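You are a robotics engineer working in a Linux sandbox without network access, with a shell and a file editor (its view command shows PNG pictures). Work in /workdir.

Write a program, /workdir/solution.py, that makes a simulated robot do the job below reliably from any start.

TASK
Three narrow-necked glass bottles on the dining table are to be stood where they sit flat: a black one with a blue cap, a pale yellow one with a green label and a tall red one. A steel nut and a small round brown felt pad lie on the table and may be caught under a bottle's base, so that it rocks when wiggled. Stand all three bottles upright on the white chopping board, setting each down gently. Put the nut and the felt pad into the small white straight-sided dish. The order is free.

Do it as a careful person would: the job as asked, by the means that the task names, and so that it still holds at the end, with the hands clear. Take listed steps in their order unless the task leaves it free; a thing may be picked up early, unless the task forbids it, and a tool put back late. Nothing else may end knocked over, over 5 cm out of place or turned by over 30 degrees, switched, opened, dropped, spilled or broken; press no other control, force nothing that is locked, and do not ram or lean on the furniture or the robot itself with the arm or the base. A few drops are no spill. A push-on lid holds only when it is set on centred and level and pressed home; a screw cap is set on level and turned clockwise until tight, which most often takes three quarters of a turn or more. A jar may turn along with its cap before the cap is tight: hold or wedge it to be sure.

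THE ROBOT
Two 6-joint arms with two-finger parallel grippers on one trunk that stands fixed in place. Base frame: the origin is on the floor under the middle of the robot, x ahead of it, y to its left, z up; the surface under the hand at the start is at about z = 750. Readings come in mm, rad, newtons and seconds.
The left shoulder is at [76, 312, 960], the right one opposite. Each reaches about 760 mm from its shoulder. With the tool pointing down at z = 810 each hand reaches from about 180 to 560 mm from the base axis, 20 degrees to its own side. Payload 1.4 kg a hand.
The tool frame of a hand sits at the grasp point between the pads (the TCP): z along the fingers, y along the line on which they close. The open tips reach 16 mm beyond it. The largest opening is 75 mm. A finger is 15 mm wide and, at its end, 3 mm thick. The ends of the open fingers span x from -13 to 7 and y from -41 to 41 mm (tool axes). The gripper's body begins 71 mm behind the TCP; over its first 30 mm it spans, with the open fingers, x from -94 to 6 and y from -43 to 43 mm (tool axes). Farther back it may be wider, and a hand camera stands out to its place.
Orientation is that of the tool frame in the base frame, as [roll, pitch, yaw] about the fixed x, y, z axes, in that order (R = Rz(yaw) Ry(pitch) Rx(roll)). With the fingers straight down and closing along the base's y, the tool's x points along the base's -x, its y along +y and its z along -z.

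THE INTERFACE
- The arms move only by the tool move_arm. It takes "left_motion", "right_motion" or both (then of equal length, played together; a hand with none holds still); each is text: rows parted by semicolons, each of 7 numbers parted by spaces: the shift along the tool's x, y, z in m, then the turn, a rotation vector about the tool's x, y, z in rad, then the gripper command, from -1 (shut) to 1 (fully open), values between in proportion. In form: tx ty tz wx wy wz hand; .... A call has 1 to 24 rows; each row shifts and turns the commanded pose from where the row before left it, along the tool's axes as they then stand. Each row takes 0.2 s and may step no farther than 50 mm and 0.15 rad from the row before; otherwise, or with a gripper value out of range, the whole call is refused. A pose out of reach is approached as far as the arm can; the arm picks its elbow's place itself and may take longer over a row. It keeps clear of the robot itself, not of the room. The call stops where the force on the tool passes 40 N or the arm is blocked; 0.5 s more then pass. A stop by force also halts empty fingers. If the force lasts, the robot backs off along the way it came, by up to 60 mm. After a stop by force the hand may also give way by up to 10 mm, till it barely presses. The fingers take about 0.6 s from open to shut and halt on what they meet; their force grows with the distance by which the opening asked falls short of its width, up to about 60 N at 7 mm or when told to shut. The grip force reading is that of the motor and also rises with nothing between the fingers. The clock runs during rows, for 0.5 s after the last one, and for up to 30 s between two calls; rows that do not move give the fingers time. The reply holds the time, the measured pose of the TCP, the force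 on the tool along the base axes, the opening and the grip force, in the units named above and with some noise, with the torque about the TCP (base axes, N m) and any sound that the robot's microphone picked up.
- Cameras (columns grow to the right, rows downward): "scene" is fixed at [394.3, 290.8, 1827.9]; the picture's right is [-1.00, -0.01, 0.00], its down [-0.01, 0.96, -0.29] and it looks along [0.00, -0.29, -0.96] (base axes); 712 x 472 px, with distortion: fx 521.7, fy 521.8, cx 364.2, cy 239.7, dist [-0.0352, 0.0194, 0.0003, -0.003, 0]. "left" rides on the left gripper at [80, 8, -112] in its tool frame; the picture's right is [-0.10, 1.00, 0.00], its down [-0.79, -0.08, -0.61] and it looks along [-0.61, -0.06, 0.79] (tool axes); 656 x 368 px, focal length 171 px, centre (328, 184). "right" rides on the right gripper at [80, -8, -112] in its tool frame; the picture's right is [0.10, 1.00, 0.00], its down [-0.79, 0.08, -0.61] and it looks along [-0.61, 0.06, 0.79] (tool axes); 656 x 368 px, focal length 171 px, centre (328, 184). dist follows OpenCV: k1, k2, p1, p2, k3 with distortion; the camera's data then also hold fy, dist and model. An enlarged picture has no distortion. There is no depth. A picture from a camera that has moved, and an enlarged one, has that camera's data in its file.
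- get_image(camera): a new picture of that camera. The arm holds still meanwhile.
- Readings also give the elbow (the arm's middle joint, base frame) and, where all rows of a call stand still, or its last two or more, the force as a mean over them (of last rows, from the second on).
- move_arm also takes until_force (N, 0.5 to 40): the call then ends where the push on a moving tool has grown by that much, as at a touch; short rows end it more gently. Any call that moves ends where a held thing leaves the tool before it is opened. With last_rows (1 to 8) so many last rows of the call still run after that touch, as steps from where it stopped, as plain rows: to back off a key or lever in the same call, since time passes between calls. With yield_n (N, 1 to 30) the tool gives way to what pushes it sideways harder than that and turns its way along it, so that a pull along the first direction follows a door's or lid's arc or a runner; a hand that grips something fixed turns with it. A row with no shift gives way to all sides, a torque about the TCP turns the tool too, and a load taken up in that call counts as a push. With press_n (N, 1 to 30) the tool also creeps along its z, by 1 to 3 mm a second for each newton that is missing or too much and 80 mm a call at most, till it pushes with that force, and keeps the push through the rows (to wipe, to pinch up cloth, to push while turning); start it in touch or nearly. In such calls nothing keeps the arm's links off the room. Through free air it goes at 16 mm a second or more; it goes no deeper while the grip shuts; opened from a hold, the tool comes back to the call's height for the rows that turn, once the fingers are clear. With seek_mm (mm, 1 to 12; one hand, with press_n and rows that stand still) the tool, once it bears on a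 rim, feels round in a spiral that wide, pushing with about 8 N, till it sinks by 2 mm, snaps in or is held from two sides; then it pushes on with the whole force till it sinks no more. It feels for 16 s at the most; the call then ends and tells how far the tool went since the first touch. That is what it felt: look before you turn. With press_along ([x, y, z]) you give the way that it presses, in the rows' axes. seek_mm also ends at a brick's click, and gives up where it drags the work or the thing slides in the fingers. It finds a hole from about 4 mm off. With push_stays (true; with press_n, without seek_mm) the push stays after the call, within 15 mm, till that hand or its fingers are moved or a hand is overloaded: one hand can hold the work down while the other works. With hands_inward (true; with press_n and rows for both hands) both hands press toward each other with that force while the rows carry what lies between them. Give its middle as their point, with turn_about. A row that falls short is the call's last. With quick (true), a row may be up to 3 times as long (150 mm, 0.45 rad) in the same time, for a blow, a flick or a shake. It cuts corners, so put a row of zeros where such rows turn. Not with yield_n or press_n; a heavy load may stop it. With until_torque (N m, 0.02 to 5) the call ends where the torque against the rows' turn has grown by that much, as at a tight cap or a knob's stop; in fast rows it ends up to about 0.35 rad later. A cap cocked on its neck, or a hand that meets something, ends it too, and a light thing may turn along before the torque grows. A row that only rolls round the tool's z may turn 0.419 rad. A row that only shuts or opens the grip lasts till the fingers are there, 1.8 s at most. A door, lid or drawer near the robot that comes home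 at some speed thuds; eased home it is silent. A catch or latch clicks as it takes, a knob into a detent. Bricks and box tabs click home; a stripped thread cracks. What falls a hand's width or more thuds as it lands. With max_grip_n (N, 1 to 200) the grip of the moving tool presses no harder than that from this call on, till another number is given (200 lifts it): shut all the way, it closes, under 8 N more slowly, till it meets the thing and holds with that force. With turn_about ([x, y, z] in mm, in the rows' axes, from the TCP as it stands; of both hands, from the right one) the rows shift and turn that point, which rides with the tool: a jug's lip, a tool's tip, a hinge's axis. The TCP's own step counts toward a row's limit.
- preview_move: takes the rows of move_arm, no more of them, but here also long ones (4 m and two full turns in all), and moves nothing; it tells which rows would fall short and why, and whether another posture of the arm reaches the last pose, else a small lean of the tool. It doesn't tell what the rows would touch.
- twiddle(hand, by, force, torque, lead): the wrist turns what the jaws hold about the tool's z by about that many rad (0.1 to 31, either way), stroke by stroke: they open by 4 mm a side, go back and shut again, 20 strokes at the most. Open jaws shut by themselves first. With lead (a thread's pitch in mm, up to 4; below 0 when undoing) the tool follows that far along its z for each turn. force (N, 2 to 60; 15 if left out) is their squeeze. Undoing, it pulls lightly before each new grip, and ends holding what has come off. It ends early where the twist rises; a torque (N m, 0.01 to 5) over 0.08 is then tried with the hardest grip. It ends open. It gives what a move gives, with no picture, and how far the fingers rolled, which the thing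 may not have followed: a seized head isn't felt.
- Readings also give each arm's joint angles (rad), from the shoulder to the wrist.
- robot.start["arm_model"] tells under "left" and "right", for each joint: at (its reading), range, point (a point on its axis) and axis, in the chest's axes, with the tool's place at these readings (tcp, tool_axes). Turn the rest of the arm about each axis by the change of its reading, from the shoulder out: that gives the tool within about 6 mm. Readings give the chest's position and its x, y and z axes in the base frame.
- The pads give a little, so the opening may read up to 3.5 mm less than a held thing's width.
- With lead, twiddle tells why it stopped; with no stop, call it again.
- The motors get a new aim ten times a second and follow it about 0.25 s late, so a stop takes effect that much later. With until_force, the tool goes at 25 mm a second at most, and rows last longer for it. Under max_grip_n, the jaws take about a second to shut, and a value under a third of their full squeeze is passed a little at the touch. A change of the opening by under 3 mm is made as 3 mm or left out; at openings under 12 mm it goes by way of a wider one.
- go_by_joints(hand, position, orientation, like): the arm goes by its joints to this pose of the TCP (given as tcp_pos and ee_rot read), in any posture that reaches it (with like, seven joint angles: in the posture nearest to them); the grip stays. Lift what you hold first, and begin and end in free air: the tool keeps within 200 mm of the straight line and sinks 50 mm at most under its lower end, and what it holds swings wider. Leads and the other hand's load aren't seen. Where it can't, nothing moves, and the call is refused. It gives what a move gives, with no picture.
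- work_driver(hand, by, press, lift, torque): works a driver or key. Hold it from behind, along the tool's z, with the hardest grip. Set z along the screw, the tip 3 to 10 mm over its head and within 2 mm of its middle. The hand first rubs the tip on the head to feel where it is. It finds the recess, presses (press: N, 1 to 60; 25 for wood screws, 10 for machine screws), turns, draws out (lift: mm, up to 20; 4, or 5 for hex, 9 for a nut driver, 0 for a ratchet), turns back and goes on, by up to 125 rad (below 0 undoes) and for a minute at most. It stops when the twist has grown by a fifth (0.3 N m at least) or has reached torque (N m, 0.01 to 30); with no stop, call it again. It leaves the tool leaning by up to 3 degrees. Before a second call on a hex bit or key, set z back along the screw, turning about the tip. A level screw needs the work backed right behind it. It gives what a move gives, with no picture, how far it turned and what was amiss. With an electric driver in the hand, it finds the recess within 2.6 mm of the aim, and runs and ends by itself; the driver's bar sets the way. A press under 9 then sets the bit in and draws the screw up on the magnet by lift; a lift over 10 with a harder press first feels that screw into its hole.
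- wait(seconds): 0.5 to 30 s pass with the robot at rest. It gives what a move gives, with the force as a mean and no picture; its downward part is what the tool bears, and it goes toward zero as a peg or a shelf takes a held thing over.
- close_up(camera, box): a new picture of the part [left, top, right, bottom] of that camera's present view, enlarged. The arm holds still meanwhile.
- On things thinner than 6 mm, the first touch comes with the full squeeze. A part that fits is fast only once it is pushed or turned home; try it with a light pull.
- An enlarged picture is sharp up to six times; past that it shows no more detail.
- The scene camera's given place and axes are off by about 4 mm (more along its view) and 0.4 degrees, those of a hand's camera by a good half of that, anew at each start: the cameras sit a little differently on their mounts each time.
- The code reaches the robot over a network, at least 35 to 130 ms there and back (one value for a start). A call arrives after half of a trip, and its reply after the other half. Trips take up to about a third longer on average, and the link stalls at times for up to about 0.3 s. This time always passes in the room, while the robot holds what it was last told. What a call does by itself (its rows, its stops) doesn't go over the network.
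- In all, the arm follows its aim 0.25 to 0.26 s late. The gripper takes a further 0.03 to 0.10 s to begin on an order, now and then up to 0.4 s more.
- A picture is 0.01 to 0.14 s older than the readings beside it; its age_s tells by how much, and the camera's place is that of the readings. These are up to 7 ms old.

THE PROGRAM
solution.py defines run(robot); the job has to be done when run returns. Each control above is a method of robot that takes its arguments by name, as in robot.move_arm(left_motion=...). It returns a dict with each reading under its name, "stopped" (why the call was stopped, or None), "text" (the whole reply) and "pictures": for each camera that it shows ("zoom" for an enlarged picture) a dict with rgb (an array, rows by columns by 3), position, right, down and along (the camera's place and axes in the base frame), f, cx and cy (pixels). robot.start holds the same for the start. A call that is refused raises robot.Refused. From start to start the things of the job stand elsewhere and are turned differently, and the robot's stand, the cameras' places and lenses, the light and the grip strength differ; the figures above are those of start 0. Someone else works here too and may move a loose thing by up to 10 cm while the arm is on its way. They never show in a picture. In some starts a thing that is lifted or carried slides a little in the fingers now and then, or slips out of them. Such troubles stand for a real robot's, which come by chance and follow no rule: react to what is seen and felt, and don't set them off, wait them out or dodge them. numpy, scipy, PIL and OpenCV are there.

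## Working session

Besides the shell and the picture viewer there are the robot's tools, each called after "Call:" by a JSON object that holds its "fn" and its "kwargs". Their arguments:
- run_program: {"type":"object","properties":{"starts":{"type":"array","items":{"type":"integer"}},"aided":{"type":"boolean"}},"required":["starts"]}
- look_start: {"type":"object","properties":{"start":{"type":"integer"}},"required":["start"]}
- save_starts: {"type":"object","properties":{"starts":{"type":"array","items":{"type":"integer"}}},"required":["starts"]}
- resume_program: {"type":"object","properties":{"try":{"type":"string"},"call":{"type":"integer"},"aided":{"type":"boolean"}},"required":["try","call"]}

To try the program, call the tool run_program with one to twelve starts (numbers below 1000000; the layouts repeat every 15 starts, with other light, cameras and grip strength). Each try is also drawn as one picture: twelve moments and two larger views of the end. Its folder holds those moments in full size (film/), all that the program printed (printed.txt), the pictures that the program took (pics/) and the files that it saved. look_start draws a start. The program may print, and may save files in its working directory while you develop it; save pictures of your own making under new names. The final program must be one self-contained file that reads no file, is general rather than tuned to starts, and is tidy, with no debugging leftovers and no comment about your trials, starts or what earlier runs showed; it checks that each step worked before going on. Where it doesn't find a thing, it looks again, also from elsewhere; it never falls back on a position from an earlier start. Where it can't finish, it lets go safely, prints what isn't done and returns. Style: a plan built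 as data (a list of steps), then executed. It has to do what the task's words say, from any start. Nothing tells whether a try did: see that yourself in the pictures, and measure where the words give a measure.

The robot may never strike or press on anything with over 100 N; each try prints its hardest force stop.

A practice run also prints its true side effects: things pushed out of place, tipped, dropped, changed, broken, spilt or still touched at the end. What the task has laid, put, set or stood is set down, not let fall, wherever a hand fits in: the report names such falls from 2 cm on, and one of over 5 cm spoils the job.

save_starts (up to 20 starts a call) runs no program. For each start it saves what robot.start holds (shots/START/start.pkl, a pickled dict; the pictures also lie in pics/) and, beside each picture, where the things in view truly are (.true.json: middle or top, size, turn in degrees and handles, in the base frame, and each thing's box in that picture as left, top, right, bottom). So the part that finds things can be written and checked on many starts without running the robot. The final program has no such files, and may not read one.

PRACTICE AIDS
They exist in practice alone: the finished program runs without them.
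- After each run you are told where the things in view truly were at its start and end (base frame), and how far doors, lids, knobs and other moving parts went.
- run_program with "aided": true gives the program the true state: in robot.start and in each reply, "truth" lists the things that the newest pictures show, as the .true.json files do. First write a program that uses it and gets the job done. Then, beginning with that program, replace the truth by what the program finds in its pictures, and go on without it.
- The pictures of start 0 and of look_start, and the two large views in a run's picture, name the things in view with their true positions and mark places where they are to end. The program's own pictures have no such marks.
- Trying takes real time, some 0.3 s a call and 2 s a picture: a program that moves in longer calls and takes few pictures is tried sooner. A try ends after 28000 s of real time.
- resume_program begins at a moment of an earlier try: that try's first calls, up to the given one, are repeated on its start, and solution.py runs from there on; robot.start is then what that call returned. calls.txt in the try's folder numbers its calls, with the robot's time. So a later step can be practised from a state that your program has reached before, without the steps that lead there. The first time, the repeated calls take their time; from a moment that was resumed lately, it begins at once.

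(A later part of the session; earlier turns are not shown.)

```bash
cd /workdir && ls src dev && cat dev/mk3.sh && cat src/10_head.py src/20_kin.py src/30_plan.py
```

```text
dev:
a1.py
base.py
e1.py
e2.py
e3.py
e4.py
fr.py
kin.py
manh.py
mk3.sh
plans.py
rec.py
t.py
t_cap.py
t_scene.py
t_small.py
truth.py

src:
10_head.py
20_kin.py
30_plan.py
40_cam.py
45_match.py
50_find.py
60_hand.py
cd /workdir; cat src/10_head.py src/20_kin.py src/30_plan.py src/40_cam.py src/60_hand.py dev/truth.py dev/rec.py dev/e3.py > solution.py; python3 -m py_compile solution.py; date
"""Stand three bottles on the chopping board and put the nut and the felt pad in the dish.

The fixed camera surveys the table, a planner turns the survey into a list of steps, and
each step is guided by a hand camera and checked afterwards.  Units: mm, rad, base frame.
"""
import copy
import itertools
from collections import namedtuple

import cv2
import numpy as np
from scipy import ndimage
from scipy.optimize import least_squares, minimize
from scipy.spatial.transform import Rotation, Slerp

UP = np.array([0.0, 0.0, 1.0])
TABLE = 750.0

Bottle = namedtuple("Bottle", "radius height fill weight cap_colour liquid_colour")
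BOTTLES = {"black bottle": Bottle(25, 170, 65, 3.3, "blue", "black"),
           "yellow bottle": Bottle(28, 190, 75, 3.9, "black", "yellow"),
           "red bottle": Bottle(34, 250, 110, 6.0, "yellow", "red")}
Small = namedtuple("Small", "radius height width")
SMALLS = {"felt pad": Small(11, 4, 22), "nut": Small(7.5, 6.5, 13)}
CAP_RADIUS, CAP_HEIGHT = 15.7, 16.3
BOARD_HALF, BOARD_HEIGHT = np.array([140.0, 100.0]), 11.0
BOARD_HOLE = 98.0  # the hand hole lies beyond this, along the board from its middle
DISH_RADIUS, DISH_HEIGHT, DISH_FLOOR = 42.0, 45.0, 6.0


class Trouble(Exception):
    """A step did not work out; the hand has let go or is empty."""


def unit(v):
    return v / np.linalg.norm(v, axis=-1, keepdims=True)


def rotation(vector):
    return Rotation.from_rotvec(vector).as_matrix()


def rotation_vector(matrix):
    return Rotation.from_matrix(matrix).as_rotvec()


def at_height(xy, z):
    xy = np.asarray(xy, float)[..., :2]
    return np.concatenate([xy, np.broadcast_to(z, xy.shape[:-1])[..., None]], -1)


def heading(angle):
    return np.stack([np.cos(angle), np.sin(angle)], -1)


# ---------------------------------------------------------------- the arms' geometry

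ARM_BASE = {"left": np.array([60.0, 300.0, 960.0]), "right": np.array([60.0, -300.0, 960.0])}
SHOULDER, UPPER_ARM, FOREARM, FOREARM_BEND, WRIST = 20.0, 264.0, 252.2, 0.2402, 74.0
TOOL_LENGTH, TOOL_OFFSET, TIP, FULL_OPENING = 166.3, 44.0, 16.0, 75.0
JOINT_LOW = np.array([-2.0, -1.536, 0.035, -1.536, -1.536, -2.059])
JOINT_HIGH = np.array([2.0, 2.059, 3.054, 1.536, 1.536, 2.059])
STAND_EDGE = np.array([150.0, 860.0])  # x and z of the upper front edge of the robot's stand
TUCKED = np.array([0.0, -0.12, 1.6, 1.42, 0.0, 0.0])
PARK_SWING = {"left": 1.25, "right": -1.25}


def tool_axes(yaw, pitch):
    """Tool axes (columns) with the fingers pitched down by pitch and closing level."""
    yaw, pitch = np.broadcast_arrays(yaw, pitch)
    z = at_height(heading(yaw) * np.cos(pitch)[..., None], -np.sin(pitch))
    y = at_height(heading(yaw + np.pi / 2), 0.0)
    return np.stack([np.cross(y, z), y, z], -1)


def arm_points(hand, q):
    """Shoulder, elbow, wrist, TCP and tool axes for joint angles q (..., 6)."""
    out = at_height(heading(q[..., 0]), 0.0)

    def leaning(angle):
        return np.sin(angle)[..., None] * out + np.cos(angle)[..., None] * UP

    shoulder = ARM_BASE[hand] + SHOULDER * out
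    elbow = shoulder + UPPER_ARM * leaning(q[..., 1])
    wrist = elbow + FOREARM * leaning(q[..., 1] + q[..., 2] - FOREARM_BEND)
    link = leaning(q[..., 1:4].sum(-1))
    hinge = np.cross(link, np.cross(UP, out))
    z = link * np.cos(q[..., 4:5]) + np.cross(hinge, link) * np.sin(q[..., 4:5])
    x = -hinge * np.cos(q[..., 5:6]) - np.cross(z, hinge) * np.sin(q[..., 5:6])
    tcp = wrist + WRIST * link + TOOL_LENGTH * z + TOOL_OFFSET * x
    return shoulder, elbow, wrist, tcp, np.stack([x, np.cross(z, x), z], -1)


def joints_for(hand, tcp, axes):
    """Joint angles for tool poses, and the reach left over (below 0: out of reach)."""
    x, z = axes[..., 0], axes[..., 2]
    centre = tcp - TOOL_LENGTH * z - TOOL_OFFSET * x - ARM_BASE[hand]
    swing = np.arctan2(centre[..., 1], centre[..., 0])
    out = at_height(heading(swing), 0.0)
    lean = np.arctan2((z * out).sum(-1), z[..., 2]) % (2 * np.pi)
    link = np.sin(lean)[..., None] * out + np.cos(lean)[..., None] * UP
    span = centre - WRIST * link - SHOULDER * out
    length = np.linalg.norm(span, axis=-1)
    at_shoulder = np.arccos(np.clip((UPPER_ARM**2 + length**2 - FOREARM**2) / (2 * UPPER_ARM * length), -1, 1))
    at_elbow = np.arccos(np.clip((UPPER_ARM**2 + FOREARM**2 - length**2) / (2 * UPPER_ARM * FOREARM), -1, 1))
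    q1 = np.arctan2((span * out).sum(-1), span[..., 2]) - at_shoulder
    q2 = np.pi - at_elbow + FOREARM_BEND
    hinge = np.cross(link, np.cross(UP, out))
    q4 = np.arctan2((np.cross(link, z) * hinge).sum(-1), (link * z).sum(-1))
    q5 = np.arctan2(-(np.cross(hinge, x) * z).sum(-1), -(hinge * x).sum(-1))
    return np.stack([swing, q1, q2, lean - q1 - q2, q4, q5], -1), UPPER_ARM + FOREARM - length


def hand_spheres(opening):
    """Spheres (x, y, z, radius in tool axes) that wrap the hand and its camera."""
    finger = [(-1, 1, 9, 7), (-7, 4, -6, 12), (-5, 8, -26, 13), (-25, 8, -24, 13), (-8, 13, -50, 16),
              (-36, 12, -45, 16), (-62, 13, -50, 15), (-86, 14, -57, 14)]
    body = [(-16, 24, -78, 26), (-72, 24, -80, 28)]
    pairs = [(x, y + opening / 2, z, r) for x, y, z, r in finger] + body
    middle = [(-44, 0, -112, 34), (-44, 0, -160, 40), (-80, 0, -168, 38), (-44, 0, -205, 40),
              (5, 0, -115, 14), (30, 0, -115, 14), (55, 0, -115, 14), (84, 0, -115, 26)]
    return np.array(pairs + [(x, -y, z, r) for x, y, z, r in pairs] + middle, float)


def arm_spheres(hand, q, opening=FULL_OPENING):
    """Centres and radii of spheres round the hand and, as the last six, round the forearm."""
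    _, elbow, wrist, tcp, axes = arm_points(hand, q)
    spheres = hand_spheres(opening)
    forearm = wrist[..., None, :] + np.linspace(0, 1, 6)[:, None] * (elbow - wrist)[..., None, :]
    centres = np.concatenate([tcp[..., None, :] + spheres[:, :3] @ np.swapaxes(axes, -1, -2), forearm], -2)
    return centres, np.concatenate([spheres[:, 3], np.full(6, 48.0)])


def clearance(hand, q, posts, opening=FULL_OPENING):
    """Least gap between the arm at q (..., 6) and upright posts (x, y, radius, top)."""
    if len(posts) == 0:
        return np.full(q.shape[:-1], 999.0)
    centres, radii = arm_spheres(hand, q, opening)
    aside = np.hypot(centres[..., 0, None] - posts[:, 0], centres[..., 1, None] - posts[:, 1]) - posts[:, 2]
    above = centres[..., 2, None] - posts[:, 3]
    gap = np.hypot(np.maximum(aside, 0), np.maximum(above, 0)) + np.minimum(np.maximum(aside, above), 0)
    return (gap.min(-1) - radii).min(-1)


def own_clearance(hand, q):
    """Least gap between the hand and the robot's own upper arm, shoulder and stand."""
    centres, radii = arm_spheres(hand, q)
    centres, radii = centres[..., :-6, :], radii[:-6]
    shoulder, elbow = (point[..., None, :] for point in arm_points(hand, q)[:2])
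    along = np.clip(((centres - shoulder) * (elbow - shoulder)).sum(-1, keepdims=True) / UPPER_ARM**2, 0, 1)
    upper_arm = np.linalg.norm(centres - shoulder - along * (elbow - shoulder), axis=-1) - 52
    offset = centres - ARM_BASE[hand]
    mount = np.hypot(np.linalg.norm(offset[..., :2], axis=-1), np.maximum(offset[..., 2], 0)) - 70
    stand = np.linalg.norm(np.maximum(centres[..., ::2] - STAND_EDGE, 0), axis=-1) - 10
    return (np.minimum(np.minimum(upper_arm, mount), stand) - radii).min(-1)


# ---------------------------------------------------------------- planning

GRIP_DEPTH = 17.0  # the TCP grips a bottle this far under the top of its cap
BOTTLE_VIEW = 80.0  # stand-off along the fingers from which the hand camera looks at a cap
CARRY_GAP = 12.0  # a carried bottle passes this far above the board
SMALL_VIEW = 70.0  # height of the fingertips for looking at a small thing or at the dish
SMALL_OPENING = 50.0
SPOT_GAP = 40.0  # room wanted between bottles on the board
NO_GO = 1000.0

Board = namedtuple("Board", "centre yaw")  # yaw points from the middle toward the hand hole
BottleStep = namedtuple("BottleStep", "name hand pitch pick_yaw place_yaw spot cost")
SmallStep = namedtuple("SmallStep", "name hand pick_yaw pick_pitch drop_yaw drop_pitch cost")


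class Layout:
    """What a survey found: places by name, the board, and posts for everything else."""

    def __init__(self, places, board, clutter):
        self.places, self.board, self.clutter = places, board, clutter

    def moved(self, name, xy):
        return Layout({**self.places, name: np.asarray(xy)}, self.board, self.clutter)

    def to_board(self, xy):
        along = heading(self.board.yaw)
        return (xy - self.board.centre) @ np.array([along, [-along[1], along[0]]]).T

    def from_board(self, uv):
        along = heading(self.board.yaw)
        return self.board.centre + uv @ np.array([along, [-along[1], along[0]]])

    def board_margin(self, xy):
        """Distance from a point to the nearest edge of the board's flat part; below 0 outside."""
        u, v = np.moveaxis(self.to_board(xy), -1, 0)
        return np.minimum(np.minimum(u + BOARD_HALF[0], BOARD_HOLE - u), BOARD_HALF[1] - abs(v))

    def foot_level(self, xy):
        on_board = np.all(abs(self.to_board(xy)) < BOARD_HALF)
        return TABLE + BOARD_HEIGHT * on_board

    def done(self, name):
        if name not in self.places:
            return False
        if name in BOTTLES:
            return self.board_margin(self.places[name]) > BOTTLES[name].radius + 3
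        return "dish" in self.places and np.linalg.norm(self.places[name] - self.places["dish"]) < DISH_RADIUS - 4

    def posts(self, *leave_out):
        """The standing things as upright cylinders: x, y, radius, top."""
        posts = []
        for name, xy in self.places.items():
            if name in leave_out:
                continue
            if name in BOTTLES:
                radius, top = BOTTLES[name].radius, self.foot_level(xy) + BOTTLES[name].height
                posts += [(*xy, radius, top - 90), (*xy, radius / 2 + 9, top - 68), (*xy, CAP_RADIUS, top)]
            elif name == "dish":
                posts.append((*xy, DISH_RADIUS, TABLE + DISH_HEIGHT))
        return np.array(posts).reshape(-1, 4)

    def clutter_near(self, points, distance):
        apart = np.linalg.norm(self.clutter[:, None, :2] - np.reshape(points, (-1, 2)), axis=-1)
        return self.clutter[apart.min(1) < distance]


def shortfall(value, wanted):
    return np.maximum(0.0, 1 - value / wanted) ** 2


def pose_cost(hand, tcp, axes, posts, clutter, opening=FULL_OPENING):
    """Cost of a run of poses (last but one axis): nearness to the arm's limits and to things."""
    q, slack = joints_for(hand, tcp, axes)
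    margin = np.minimum(q - JOINT_LOW, JOINT_HIGH - q).min(-1)
    gap = np.minimum(clearance(hand, q, posts, opening), own_clearance(hand, q))
    cost = 20 * shortfall(slack, 30) + 20 * shortfall(margin, 0.3) + 60 * shortfall(gap, 30)
    cost += 10 * np.minimum(shortfall(clearance(hand, q, clutter, opening), 20), 2)
    return (cost + NO_GO * ((slack < 5) | (margin < 0.08) | (gap < 2))).max(-1)


def along_path(corners, step):
    """Evenly spaced points along a polyline."""
    corners = np.asarray(corners, float)
    run = np.concatenate([[0], np.cumsum(np.linalg.norm(np.diff(corners, axis=0), axis=1))])
    stations = np.linspace(0, run[-1], int(run[-1] / step) + 2)
    return np.stack([np.interp(stations, run, axis) for axis in corners.T], -1)


def low_path(start, end, radius, posts, clutter):
    """Path over the table, with one bend at most, for something of that radius; and its cost."""
    span = end - start
    across = unit(np.array([-span[1], span[0]]) + 1e-9)
    bends = np.array([start + t * span + s * across for t in (0.1, 0.3, 0.5, 0.7, 0.9) for s in range(-160, 161, 20)])
    t = np.linspace(0, 1, 16)[:, None, None]
    points = np.concatenate([start + t * (bends - start), bends + t * (end - bends)])

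    def gap_to(things):
        if len(things) == 0:
            return np.full(points.shape[:2], 999.0)
        return (np.linalg.norm(points[:, :, None] - things[:, :2], axis=-1) - things[:, 2]).min(-1) - radius

    gap = gap_to(posts)
    length = np.linalg.norm(bends - start, axis=1) + np.linalg.norm(end - bends, axis=1)
    tightest = min(6.0, gap[0, 0] - 1, gap[-1, 0] - 1)
    cost = length / 40 + 100 * shortfall(gap, 40).mean(0) + NO_GO * (gap.min(0) < tightest)
    cost += 40 * np.minimum(shortfall(gap_to(clutter), 25), 2).mean(0)
    best = cost.argmin()
    return np.array([start, bends[best], end]), cost[best]


def bottle_path(layout, name, start, spot):
    """Path for a carried bottle and the level of its foot: just over the board where there is room."""
    posts, clutter = layout.posts(name), layout.clutter_near([start, (start + spot) / 2, spot], 220)
    options = []
    for level, extra in ((TABLE + BOARD_HEIGHT + CARRY_GAP, 0), (TABLE + DISH_HEIGHT + 20, 60)):
        path, cost = low_path(start, spot, BOTTLES[name].radius, posts[posts[:, 3] > level - 10], clutter)
        options.append((cost + extra, level, path))
    return min(options, key=lambda option: option[0])


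def bearing(hand, xy):
    offset = xy - ARM_BASE[hand][:2]
    return np.arctan2(offset[..., 1], offset[..., 0])


def carry_yaws(hand, points, first, last):
    """Tool yaws along a path: they follow the arm's swing and go over from first to last."""
    swing = bearing(hand, points[:, :2])
    return swing + np.linspace(first - swing[0], last - swing[-1], len(points))


def plan_bottle(layout, name, spot):
    """The cheapest way to take one bottle to a spot."""
    start, grip = layout.places[name], BOTTLES[name].height - GRIP_DEPTH
    path_cost, level, path = bottle_path(layout, name, start, spot)
    posts, clutter = layout.posts(name), layout.clutter_near(path, 200)
    pitches, turns = np.radians([10, 20, 30, 40, 50, 60]), np.radians([0, 15, -15, 30, -30, 45, -45, 60, -60])
    back = np.array([0, 0.5, 1])[:, None] * BOTTLE_VIEW
    points = at_height(along_path(path, 25), level + grip)
    best = None
    for hand in ARM_BASE:
        ends = []
        for xy, foot in ((start, layout.foot_level(start)), (spot, TABLE + BOARD_HEIGHT)):
            yaws = bearing(hand, xy) + turns
            axes = np.repeat(tool_axes(yaws, pitches[:, None])[:, :, None], len(back), 2)
            cost = pose_cost(hand, at_height(xy, foot + grip) - back * axes[..., 2], axes, posts, clutter)
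            cost += 4 * abs(turns)
            ends.append((yaws[cost.argmin(1)], cost.min(1)))
        for pitch, pick_yaw, pick_cost, place_yaw, place_cost in zip(pitches, *ends[0], *ends[1]):
            cost = path_cost + pick_cost + place_cost + 6 * abs(pitch - np.radians(33))
            if best is None or cost < best.cost:
                axes = tool_axes(carry_yaws(hand, points, pick_yaw, place_yaw), pitch)
                cost += pose_cost(hand, points, axes, posts, clutter, 2 * CAP_RADIUS)
                if best is None or cost < best.cost:
                    best = BottleStep(name, hand, pitch, pick_yaw, place_yaw, spot, cost)
    return best


def spot_sets(layout, names, count):
    """Promising and mutually different sets of spots on the board, one spot for each name."""
    grid = np.array([(u, v) for u in np.arange(-100, 61, 16.0) for v in np.arange(-60, 61, 20.0)])
    grid = layout.from_board(grid)
    standing = [other for other in BOTTLES if other not in names and layout.done(other)]
    cost = np.zeros((len(grid),) * len(names))
    for i, name in enumerate(names):
        radius, start = BOTTLES[name].radius, layout.places[name]
        margin = layout.board_margin(grid) - radius
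        own = 60 * shortfall(margin, 32) + NO_GO * (margin < 10) + np.linalg.norm(grid - start, axis=1) / 40
        own += np.maximum(0, np.linalg.norm(grid - ARM_BASE["left" if start[1] > 0 else "right"][:2], axis=1) - 600) / 10
        for other in standing:
            gap = np.linalg.norm(grid - layout.places[other], axis=1) - radius - BOTTLES[other].radius
            own += 60 * shortfall(gap, SPOT_GAP) + NO_GO * (gap < 10)
        cost += own.reshape([-1 if k == i else 1 for k in range(len(names))])
        for j in range(i):
            gap = np.linalg.norm(grid[:, None] - grid, axis=-1) - radius - BOTTLES[names[j]].radius
            pair = 60 * shortfall(gap, SPOT_GAP) + NO_GO * (gap < 10)
            cost += pair.reshape([len(grid) if k in (i, j) else 1 for k in range(len(names))])
    sets = []
    for flat in np.argsort(cost, axis=None)[:3000]:
        spots = grid[list(np.unravel_index(flat, cost.shape))]
        if cost.flat[flat] >= NO_GO or len(sets) == count:
            break
        if all(np.linalg.norm(spots - other, axis=1).max() > 35 for other in sets):
            sets.append(spots)
    return [dict(zip(names, spots)) for spots in sets]


def plan_bottles(layout, names):
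    """Steps for the named bottles, in the order and to the spots that leave the most room."""
    best, best_cost = [], np.inf
    for spots in spot_sets(layout, names, 5) if names else []:
        known = {}
        for order in itertools.permutations(names):
            state, steps = layout, []
            for i, name in enumerate(order):
                key = (name, frozenset(order[:i]))
                if key not in known:
                    known[key] = plan_bottle(state, name, spots[name])
                steps.append(known[key])
                state = state.moved(name, spots[name])
                if sum(step.cost for step in steps) >= best_cost:
                    break
            else:
                best, best_cost = steps, sum(step.cost for step in steps)
    return [step for step in best if step.cost < NO_GO]


def tcp_over(point, axes):
    """The TCP that puts the middle of the fingertips over a point, their lowest corner at its level."""
    return point - TIP * axes[..., 2] + 7 * abs(axes[..., 2, 0])[..., None] * UP


def drop_point(dish, yaw, pitch):
    """Where the fingertips go so that the wedge of the fingers is centred in the dish."""
    return dish - 30 * np.tan(pitch - np.radians(67))[..., None] * heading(yaw)


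def plan_small(layout, name):
    """The cheapest way to take the nut or the pad to the dish."""
    start, dish = layout.places[name], layout.places["dish"]
    clutter = layout.clutter_near([start, dish], 200)
    turns, rises = np.radians(np.arange(-105, 106, 15)), np.array([0, 0.5, 1]) * SMALL_VIEW
    best = None
    for hand in ARM_BASE:
        ends = []
        for xy, pitches, weight in ((start, [90, 82, 74, 65, 55, 45], 60), (dish, [76, 68, 84, 60, 50], 10)):
            pitch, turn = (a.ravel() for a in np.meshgrid(np.radians(pitches), turns))
            yaw = bearing(hand, xy) + turn
            axes = np.repeat(tool_axes(yaw, pitch)[:, None], len(rises), 1)
            if xy is start:
                tips, posts, opening = at_height(xy, layout.foot_level(xy)), layout.posts(), SMALL_OPENING
            else:
                tips, posts, opening = at_height(drop_point(xy, yaw, pitch), TABLE + 10)[:, None], layout.posts("dish"), 30
            cost = pose_cost(hand, tcp_over(tips + rises[:, None] * UP, axes), axes, posts, clutter, opening)
            cost += 3 * abs(turn) + weight * abs(pitch - pitch[0])
            ends += [(yaw[cost.argmin()], pitch[cost.argmin()], cost.min())]
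        cost = ends[0][2] + ends[1][2]
        if best is None or cost < best.cost:
            best = SmallStep(name, hand, *ends[0][:2], *ends[1][:2], cost)
    return best


def make_plan(layout, names):
    """The list of steps for the named things: bottles first, as they may stand on the small ones."""
    steps = plan_bottles(layout, [name for name in names if name in BOTTLES])
    for step in steps:
        layout = layout.moved(step.name, step.spot)
    if "dish" in layout.places:
        steps += [plan_small(layout, name) for name in names if name in SMALLS]
    return [step for step in steps if step.cost < NO_GO]


def route(hand, first, last, posts):
    """Joint angles along the freest of a few ways from one posture to another."""
    def raised(q, by):
        tcp, axes = arm_points(hand, q)[3:]
        higher, slack = joints_for(hand, tcp + by * UP, axes)
        return [higher] if slack > 3 and np.all((higher > JOINT_LOW + 0.05) & (higher < JOINT_HIGH - 0.05)) else []

    def exits(q):
        tucked = np.concatenate([q[:1], TUCKED[1:]])
        return [up + tuck for up in ([], raised(q, 60), raised(q, 130), raised(q, 200)) for tuck in ([], [tucked])]

    best, best_cost = None, np.inf
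    for leave, arrive in itertools.product(exits(first), exits(last)):
        q = along_path([first, *leave, *arrive[::-1], last], 0.06)
        cost = 0.1 * len(q)
        for gap, wanted in ((clearance(hand, q, posts), 70), (own_clearance(hand, q), 25)):
            cost += 10 * shortfall(gap, wanted).sum() + NO_GO * (gap.min() < min(8, gap[0], gap[-1]) - 1)
        if cost < best_cost:
            best, best_cost = q, cost
    return best
```

```bash
cd /workdir && cat src/40_cam.py src/45_match.py src/50_find.py
```

```text
# ---------------------------------------------------------------- pictures

class View:
    """A picture with its camera; twist turns the camera about a pivot to where it truly is."""

    def __init__(self, picture, twist=np.eye(3), pivot=np.zeros(3)):
        self.rgb = np.ascontiguousarray(picture["rgb"])
        self.position = pivot + twist @ (np.asarray(picture["position"], float) - pivot)
        self.axes = np.array([picture[key] for key in ("right", "down", "along")], float) @ twist.T
        self.focal = np.array([picture["f"], picture.get("fy", picture["f"])], float)
        self.centre = np.array([picture["cx"], picture["cy"]], float) - 0.5
        self.dist = np.asarray(picture.get("dist", np.zeros(5)), float)
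        self.size = np.array(self.rgb.shape[1::-1])

    def project(self, points):
        local = (np.asarray(points) - self.position) @ self.axes.T
        x, y = np.moveaxis(local[..., :2] / np.maximum(local[..., 2:], 1e-3), -1, 0)
        k1, k2, p1, p2, k3 = self.dist
        r2 = np.minimum(x * x + y * y, 2.0)
        radial = 1 + r2 * (k1 + r2 * (k2 + r2 * k3))
        return np.stack([x * radial + 2 * p1 * x * y + p2 * (r2 + 2 * x * x),
                         y * radial + 2 * p2 * x * y + p1 * (r2 + 2 * y * y)], -1) * self.focal + self.centre

    def rays(self, pixels):
        flat = (np.reshape(pixels, (-1, 1, 2)) - self.centre) / self.focal
        flat = cv2.undistortPoints(flat, np.eye(3), self.dist).reshape(np.shape(pixels))
        return at_height(flat, 1.0) @ self.axes

    def on_level(self, pixels, z):
        rays = self.rays(pixels)
        return self.position + rays * (z - self.position[2]) / rays[..., 2:]

    def sees(self, points, border=0):
        pixels = self.project(points)
        return np.all((pixels >= border) & (pixels <= self.size - 1 - border), -1)

    def sample(self, points):
        """The picture's colours at a grid of points (rows, columns, 3)."""
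        pixels = np.clip(self.project(points), -1e4, 1e4).astype(np.float32)
        middle = pixels[len(pixels) // 2, pixels.shape[1] // 2 - 1:][:2]
        blur = np.clip(0.4 * np.linalg.norm(middle[0] - middle[1]), 0.1, 2.5)
        return cv2.remap(cv2.GaussianBlur(self.rgb.astype(np.float32), (0, 0), blur), pixels, None, cv2.INTER_LINEAR,
                         borderMode=cv2.BORDER_REPLICATE)

    def merged(self, close_ups, zoom=3):
        """This view enlarged, with close-ups of it pasted in."""
        large = copy.copy(self)
        large.rgb = cv2.resize(self.rgb, None, fx=zoom, fy=zoom, interpolation=cv2.INTER_CUBIC)
        large.focal, large.centre, large.size = self.focal * zoom, (self.centre + 0.5) * zoom - 0.5, self.size * zoom
        coarse = (np.stack(np.meshgrid(*map(np.arange, self.size // 4)), -1) + 0.5) * 4 - 0.5
        points = self.position + self.rays(coarse)
        for part in close_ups:
            pixels = cv2.resize(part.project(points).astype(np.float32), large.size)
            inside = cv2.inRange(pixels, (2, 2), (float(part.size[0] - 3), float(part.size[1] - 3)))
            sharp = cv2.remap(part.rgb, pixels, None, cv2.INTER_LINEAR)
            exposure = np.array(cv2.mean(large.rgb, inside)) / np.maximum(cv2.mean(sharp, inside), 1)
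            cv2.copyTo(cv2.multiply(sharp, tuple(exposure)), inside, large.rgb)
        return large

    def box_around(self, point, reach, zoom=6.0):
        """Box for a close-up that shows everything within reach of a point."""
        pixels = self.project(point + reach * np.concatenate([np.eye(3), -np.eye(3), self.axes, -self.axes]))
        low, high = pixels.min(0), pixels.max(0)
        half = np.clip(((high - low) / self.size).max(), 1 / zoom, 1) * self.size / 2
        middle = np.clip((low + high) / 2, half, self.size - half)
        return [int(round(v)) for v in (*(middle - half), *(middle + half))]


def room_twist(view, guess, room_yaw=0.0):
    """The turn of the camera that lines up the picture's straight edges with the room's three axes."""
    grey = (16 * np.sqrt(cv2.cvtColor(view.rgb, cv2.COLOR_RGB2GRAY).astype(np.float32))).astype(np.uint8)
    found = cv2.createLineSegmentDetector(cv2.LSD_REFINE_STD, 1.0).detect(grey)[0]
    ends = np.zeros((0, 2, 2)) if found is None else found.reshape(-1, 2, 2).astype(float)
    length = np.linalg.norm(ends[:, 0] - ends[:, 1], axis=1)
    middle = ends.mean(1) / view.size
    keep = (length > 14) & ~((abs(middle[:, 0] - 0.5) < 0.22) & (middle[:, 1] > 0.55))
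    if keep.sum() < 20:
        return guess
    rays, length = view.rays(ends[keep]), length[keep]
    room = rotation(room_yaw * UP).T

    def misses(turn):
        normals = np.cross(rays.mean(1)[:, None], room @ rotation(turn))
        normals /= np.linalg.norm(normals @ view.axes[:2].T, axis=-1, keepdims=True)
        return abs(np.einsum("nkj,nj->nk", normals, rays[:, 0])).min(1) * view.focal[0]

    turn = rotation_vector(guess)
    for angle, loss in ((0.06, "cauchy"), (0.03, "cauchy"), (0.015, "arctan"), (0.008, "arctan")):
        scale = np.maximum(angle * length / 2, 0.25)
        turn = least_squares(lambda t: misses(t) / scale, turn, loss=loss).x
    return rotation(turn)


def ramp(value, zero, one):
    return np.clip((value - zero) / (one - zero), 0, 1)


def level_grid(low, high, step, z):
    rows, columns = (np.arange(a, b + step / 2, step) for a, b in zip(low[:2], high[:2]))
    return at_height(np.stack(np.meshgrid(rows, columns, indexing="ij"), -1), z)


def white_of(rgb):
    """The colour of the brightest pale parts among some pixels."""
    rgb = rgb.reshape(-1, 3)
    palest = rgb.min(1)
    return np.maximum(np.median(rgb[palest >= np.percentile(palest, 95)], 0), 120) + 4


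def colours(rgb, white):
    """For each colour that matters, how much each pixel is of it (0 to 1)."""
    r, g, b = np.moveaxis((rgb + 4) / white, -1, 0).astype(np.float32)
    warm, sunny = np.log(r / g), np.log(g / b)
    neutral = ramp(abs(warm), 0.18, 0.1) * ramp(abs(sunny), 0.33, 0.2)
    return {"white": neutral * ramp(g, 0.4, 0.6),
            "wood": ramp(warm, 0.06, 0.13) * ramp(warm, 0.9, 0.7) * ramp(sunny - warm, 0.35, 0.2) * ramp(g, 0.9, 0.75),
            "blue": ramp(b - r, 0.03, 0.08) * ramp(sunny, 0.02, -0.03),
            "black": neutral * ramp(g, 0.85, 0.72) * ramp(b - r, 0.1, 0.05),
            "yellow": ramp(sunny - 1.3 * np.maximum(warm, 0), 0.02, 0.1) * ramp(sunny, 0.04, 0.1) * ramp(g, 0.08, 0.15),
            "red": ramp(warm - sunny, 0.2, 0.4)}


def squared_gradient(rgb, blur):
    """The colour gradient (row + i column), squared; hue weighs more than brightness, which shadows change."""
    smooth = cv2.GaussianBlur(np.log(rgb + 12), (0, 0), blur)
    smooth -= 0.7 * smooth.mean(-1, keepdims=True)
    return ((cv2.Sobel(smooth, -1, 0, 1) + 1j * cv2.Sobel(smooth, -1, 1, 0)) ** 2).sum(-1)


def edge_field(rgb, blur, floor):
    """Squared gradients whose size levels off at 1, from floor times the common size on."""
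    field = squared_gradient(rgb, blur)
    return field / (abs(field) + floor * np.percentile(abs(field), 40) + 1e-5)


def correlate(image, kernel):
    return cv2.filter2D(np.ascontiguousarray(image, np.float32), -1, kernel, borderType=cv2.BORDER_CONSTANT)


def outline_match(field, outline):
    """How well the edges follow a closed outline (complex: row + i column) laid round each pixel."""
    reach = int(abs(outline).max()) + 2
    normals = 1j * (np.roll(outline, 1) - np.roll(outline, -1))
    kernel = np.zeros((2 * reach + 1,) * 2, complex)
    cells = np.rint(outline + reach * (1 + 1j))
    np.add.at(kernel, (cells.real.astype(int), cells.imag.astype(int)), normals**2 / abs(normals) / abs(normals).sum())
    return correlate(field.real, kernel.real) + correlate(field.imag, kernel.imag)


def ring_mean(image, inner, outer):
    """The mean over a ring (radii in pixels) round each pixel."""
    distance = np.hypot(*np.mgrid[-int(outer):int(outer) + 1, -int(outer):int(outer) + 1])
    ring = (distance >= inner) & (distance <= outer)
    return correlate(image, ring / ring.sum())


def shape_mean(image, outline):
    """The mean within an outline round each pixel."""
    reach = int(abs(outline).max()) + 2
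    corners = np.rint(np.stack([outline.imag, outline.real], -1) + reach).astype(np.int32)
    shape = cv2.fillPoly(np.zeros((2 * reach + 1,) * 2), [corners], 1)
    return correlate(image, shape / shape.sum())


def circle(radius):
    return radius * np.exp(2j * np.pi * np.arange(240) / 240)


Found = namedtuple("Found", "point score")


def best_of(points, score):
    index = np.unravel_index(score.argmax(), score.shape)
    return Found(points[index], float(score[index]))


# ---------------------------------------------------------------- finding things

WORK_LOW, WORK_HIGH = np.array([220.0, -560.0]), np.array([840.0, 560.0])  # the part of the table within reach


def table_white(view):
    points = level_grid(WORK_LOW + 60, WORK_HIGH - 60, 5, TABLE)
    return white_of(view.sample(points)[view.sees(points)])


def find_board(view, white):
    """A white oblong with wood round it and in its hand hole: (Board, score)."""
    step = 4.0
    points = level_grid(WORK_LOW, WORK_HIGH + 60, step, TABLE + BOARD_HEIGHT / 2)
    colour = colours(view.sample(points), white)
    evidence = (colour["white"] - colour["wood"]) * view.sees(points)
    offsets = level_grid((-200, -200), (200, 200), step, 0)
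    found = []
    for yaw in np.radians(np.arange(0, 360, 3)):
        u, v, _ = np.moveaxis(offsets @ rotation(yaw * UP), -1, 0)
        outside = np.maximum(abs(u) - BOARD_HALF[0], abs(v) - BOARD_HALF[1])
        kernel = np.clip(-outside / step, -1, 1) * np.where(abs(outside) < 20, 1, 0.15 * (outside < 0))
        kernel[np.hypot((u - BOARD_HOLE - 14) / 12, v / 38) < 1] = -2
        centre, score = best_of(points, correlate(evidence, kernel / abs(kernel).sum()))
        found.append(Found(Board(centre[:2], yaw), score))
    return max(found, key=lambda candidate: candidate.score)


def find_bottle(view, white, bottle):
    """The round top of a cap of the right colour, over a liquid of the right colour."""
    step = 1.6
    points = level_grid(WORK_LOW, WORK_HIGH, step, TABLE + BOARD_HEIGHT / 2 + bottle.height)
    rgb, radius = view.sample(points), CAP_RADIUS / step
    edges = edge_field(rgb, 0.6, 6)
    score = outline_match(edges, circle(radius)) - 0.3 * ring_mean(abs(edges), 0, 0.6 * radius)
    score *= ramp(ring_mean(colours(rgb, white)[bottle.cap_colour], 0, 0.8 * radius), 0.2, 0.8)
    if bottle.liquid_colour != "black":
        liquid = colours(view.sample(at_height(points, TABLE + bottle.fill)), white)[bottle.liquid_colour]
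        score *= 0.5 + 0.5 * ramp(ring_mean(liquid, 0, bottle.radius / step), 0.1, 0.35)
    return best_of(points, score * view.sees(points))


def find_dish(view, white, low, high):
    """A round rim with white inside it and mostly not outside."""
    step = max(0.5, (high - low).max() / 700)
    points = level_grid(low - 60, high + 60, step, TABLE + DISH_HEIGHT)
    rgb, radius = view.sample(points), DISH_RADIUS / step
    pale = colours(rgb, white)["white"]
    score = outline_match(edge_field(rgb, 1.0, 6), circle(radius)) * ramp(ring_mean(pale, 0.75 * radius, radius), 0.1, 0.5)
    score -= 0.3 * ring_mean(pale, 1.1 * radius, 1.3 * radius)
    return best_of(points, score * view.sees(points))


def find_small(view, name, low, high, level, white=None):
    """The felt pad is a plain disc and the nut a ring.  With white given, what lies round them counts too."""
    step, small = 0.6 if (high - low).max() > 150 else 0.4, SMALLS[name]
    points = level_grid(low - 15, high + 15, step, level + small.height)
    rgb = view.sample(points)
    edges = edge_field(rgb, 0.7 / step, 3)
    if name == "nut":
        score = (outline_match(edges, circle(6.8 / step)) + outline_match(edges, circle(3.3 / step))) / 2
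    else:
        score = outline_match(edges, circle(small.radius / step)) - 0.3 * ring_mean(abs(edges), 0, 8 / step)
    if white is not None:
        colour = colours(rgb, white)
        ground = ring_mean(colour["wood"] + colour["white"], (small.radius + 3) / step, (small.radius + 12) / step)
        score *= ramp(ground, 0.2, 0.55)
        if name == "nut":
            hole, face, beyond = (ring_mean(np.log(rgb + 12), a / step, b / step) for a, b in ((0, 2), (4.2, 6), (8, 10)))
            score *= ramp((unit(face - hole + 1e-4) * unit(face - beyond + 1e-4)).sum(-1), -2.0, 0.0)
        else:
            score *= ramp(ring_mean(colour["wood"], 0, 8 / step), -0.5, 0.5)
    return best_of(points, score * view.sees(points))


def find_cap(view, top, colour, reach):
    """The top of a cap seen from the side, near where it is expected; its width tells the distance."""
    step, middle = 0.4, top - CAP_HEIGHT / 2 * UP
    ahead = unit(middle - view.position)
    right = unit(np.cross(ahead, UP))
    plane = np.array([np.cross(ahead, right), right])
    points = middle + level_grid((-reach - 15, -reach - 25), (reach + 15, reach + 25), step, 0)[..., :2] @ plane
    rgb = view.sample(points)
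    r, g, b = np.moveaxis(np.log(rgb + 6), -1, 0)
    like = ramp(g - b - 1.3 * (r - g), 0.1, 0.3) if colour == "yellow" else ramp(r, 4.3, 3.7) * ramp(r - b, 0.5, 0.3)
    rim = CAP_RADIUS * heading(np.linspace(0, 2 * np.pi, 60))
    rays = np.concatenate([at_height(rim, z) for z in (-CAP_HEIGHT / 2, CAP_HEIGHT / 2)]) + middle - view.position
    flat = rays @ plane.T / (rays @ ahead)[:, None] * np.linalg.norm(middle - view.position) / step
    hull = cv2.convexHull(flat.astype(np.float32))[:, 0]
    outline = along_path([*hull, hull[0]], 0.7)[:-1] @ [1, 1j]
    edges, score = edge_field(rgb, 1.0, 0.5), 0
    for scale in np.linspace(0.88, 1.16, 8):
        inside, around = (shape_mean(like, size * scale * outline) for size in (0.85, 1.4))
        score = np.maximum(score, outline_match(edges, scale * outline) * ramp(inside, 0.2, 0.9) + (inside - around) / 4)
    score[:, :50] = score[:, -50:] = score[:20] = score[-20:] = 0
    row, column = np.unravel_index((score * view.sees(points)).argmax(), score.shape)
    band = slice(row - 10, row + 11)
    sharpness = np.sqrt(np.median(np.maximum(0, -squared_gradient(rgb, 1.0).real[band]), 0))
    rise = np.convolve(like[band].mean(0), np.repeat([1, -1], 5) / 5, "same")
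    sides = []
    for side in (-1, 1):
        columns = np.clip(column + side * np.arange(28, 54), 0, len(rise) - 1)
        sides.append(points[row, columns[(np.sqrt(sharpness) * (0.4 - side * rise))[columns].argmax()]])
    ray = np.mean(sides, 0) - view.position
    distance = CAP_RADIUS / np.sin(np.arccos(unit(ray) @ unit(sides[0] - view.position)))
    return Found(view.position + distance * unit(ray) + CAP_HEIGHT / 2 * UP, score[row, column])
```

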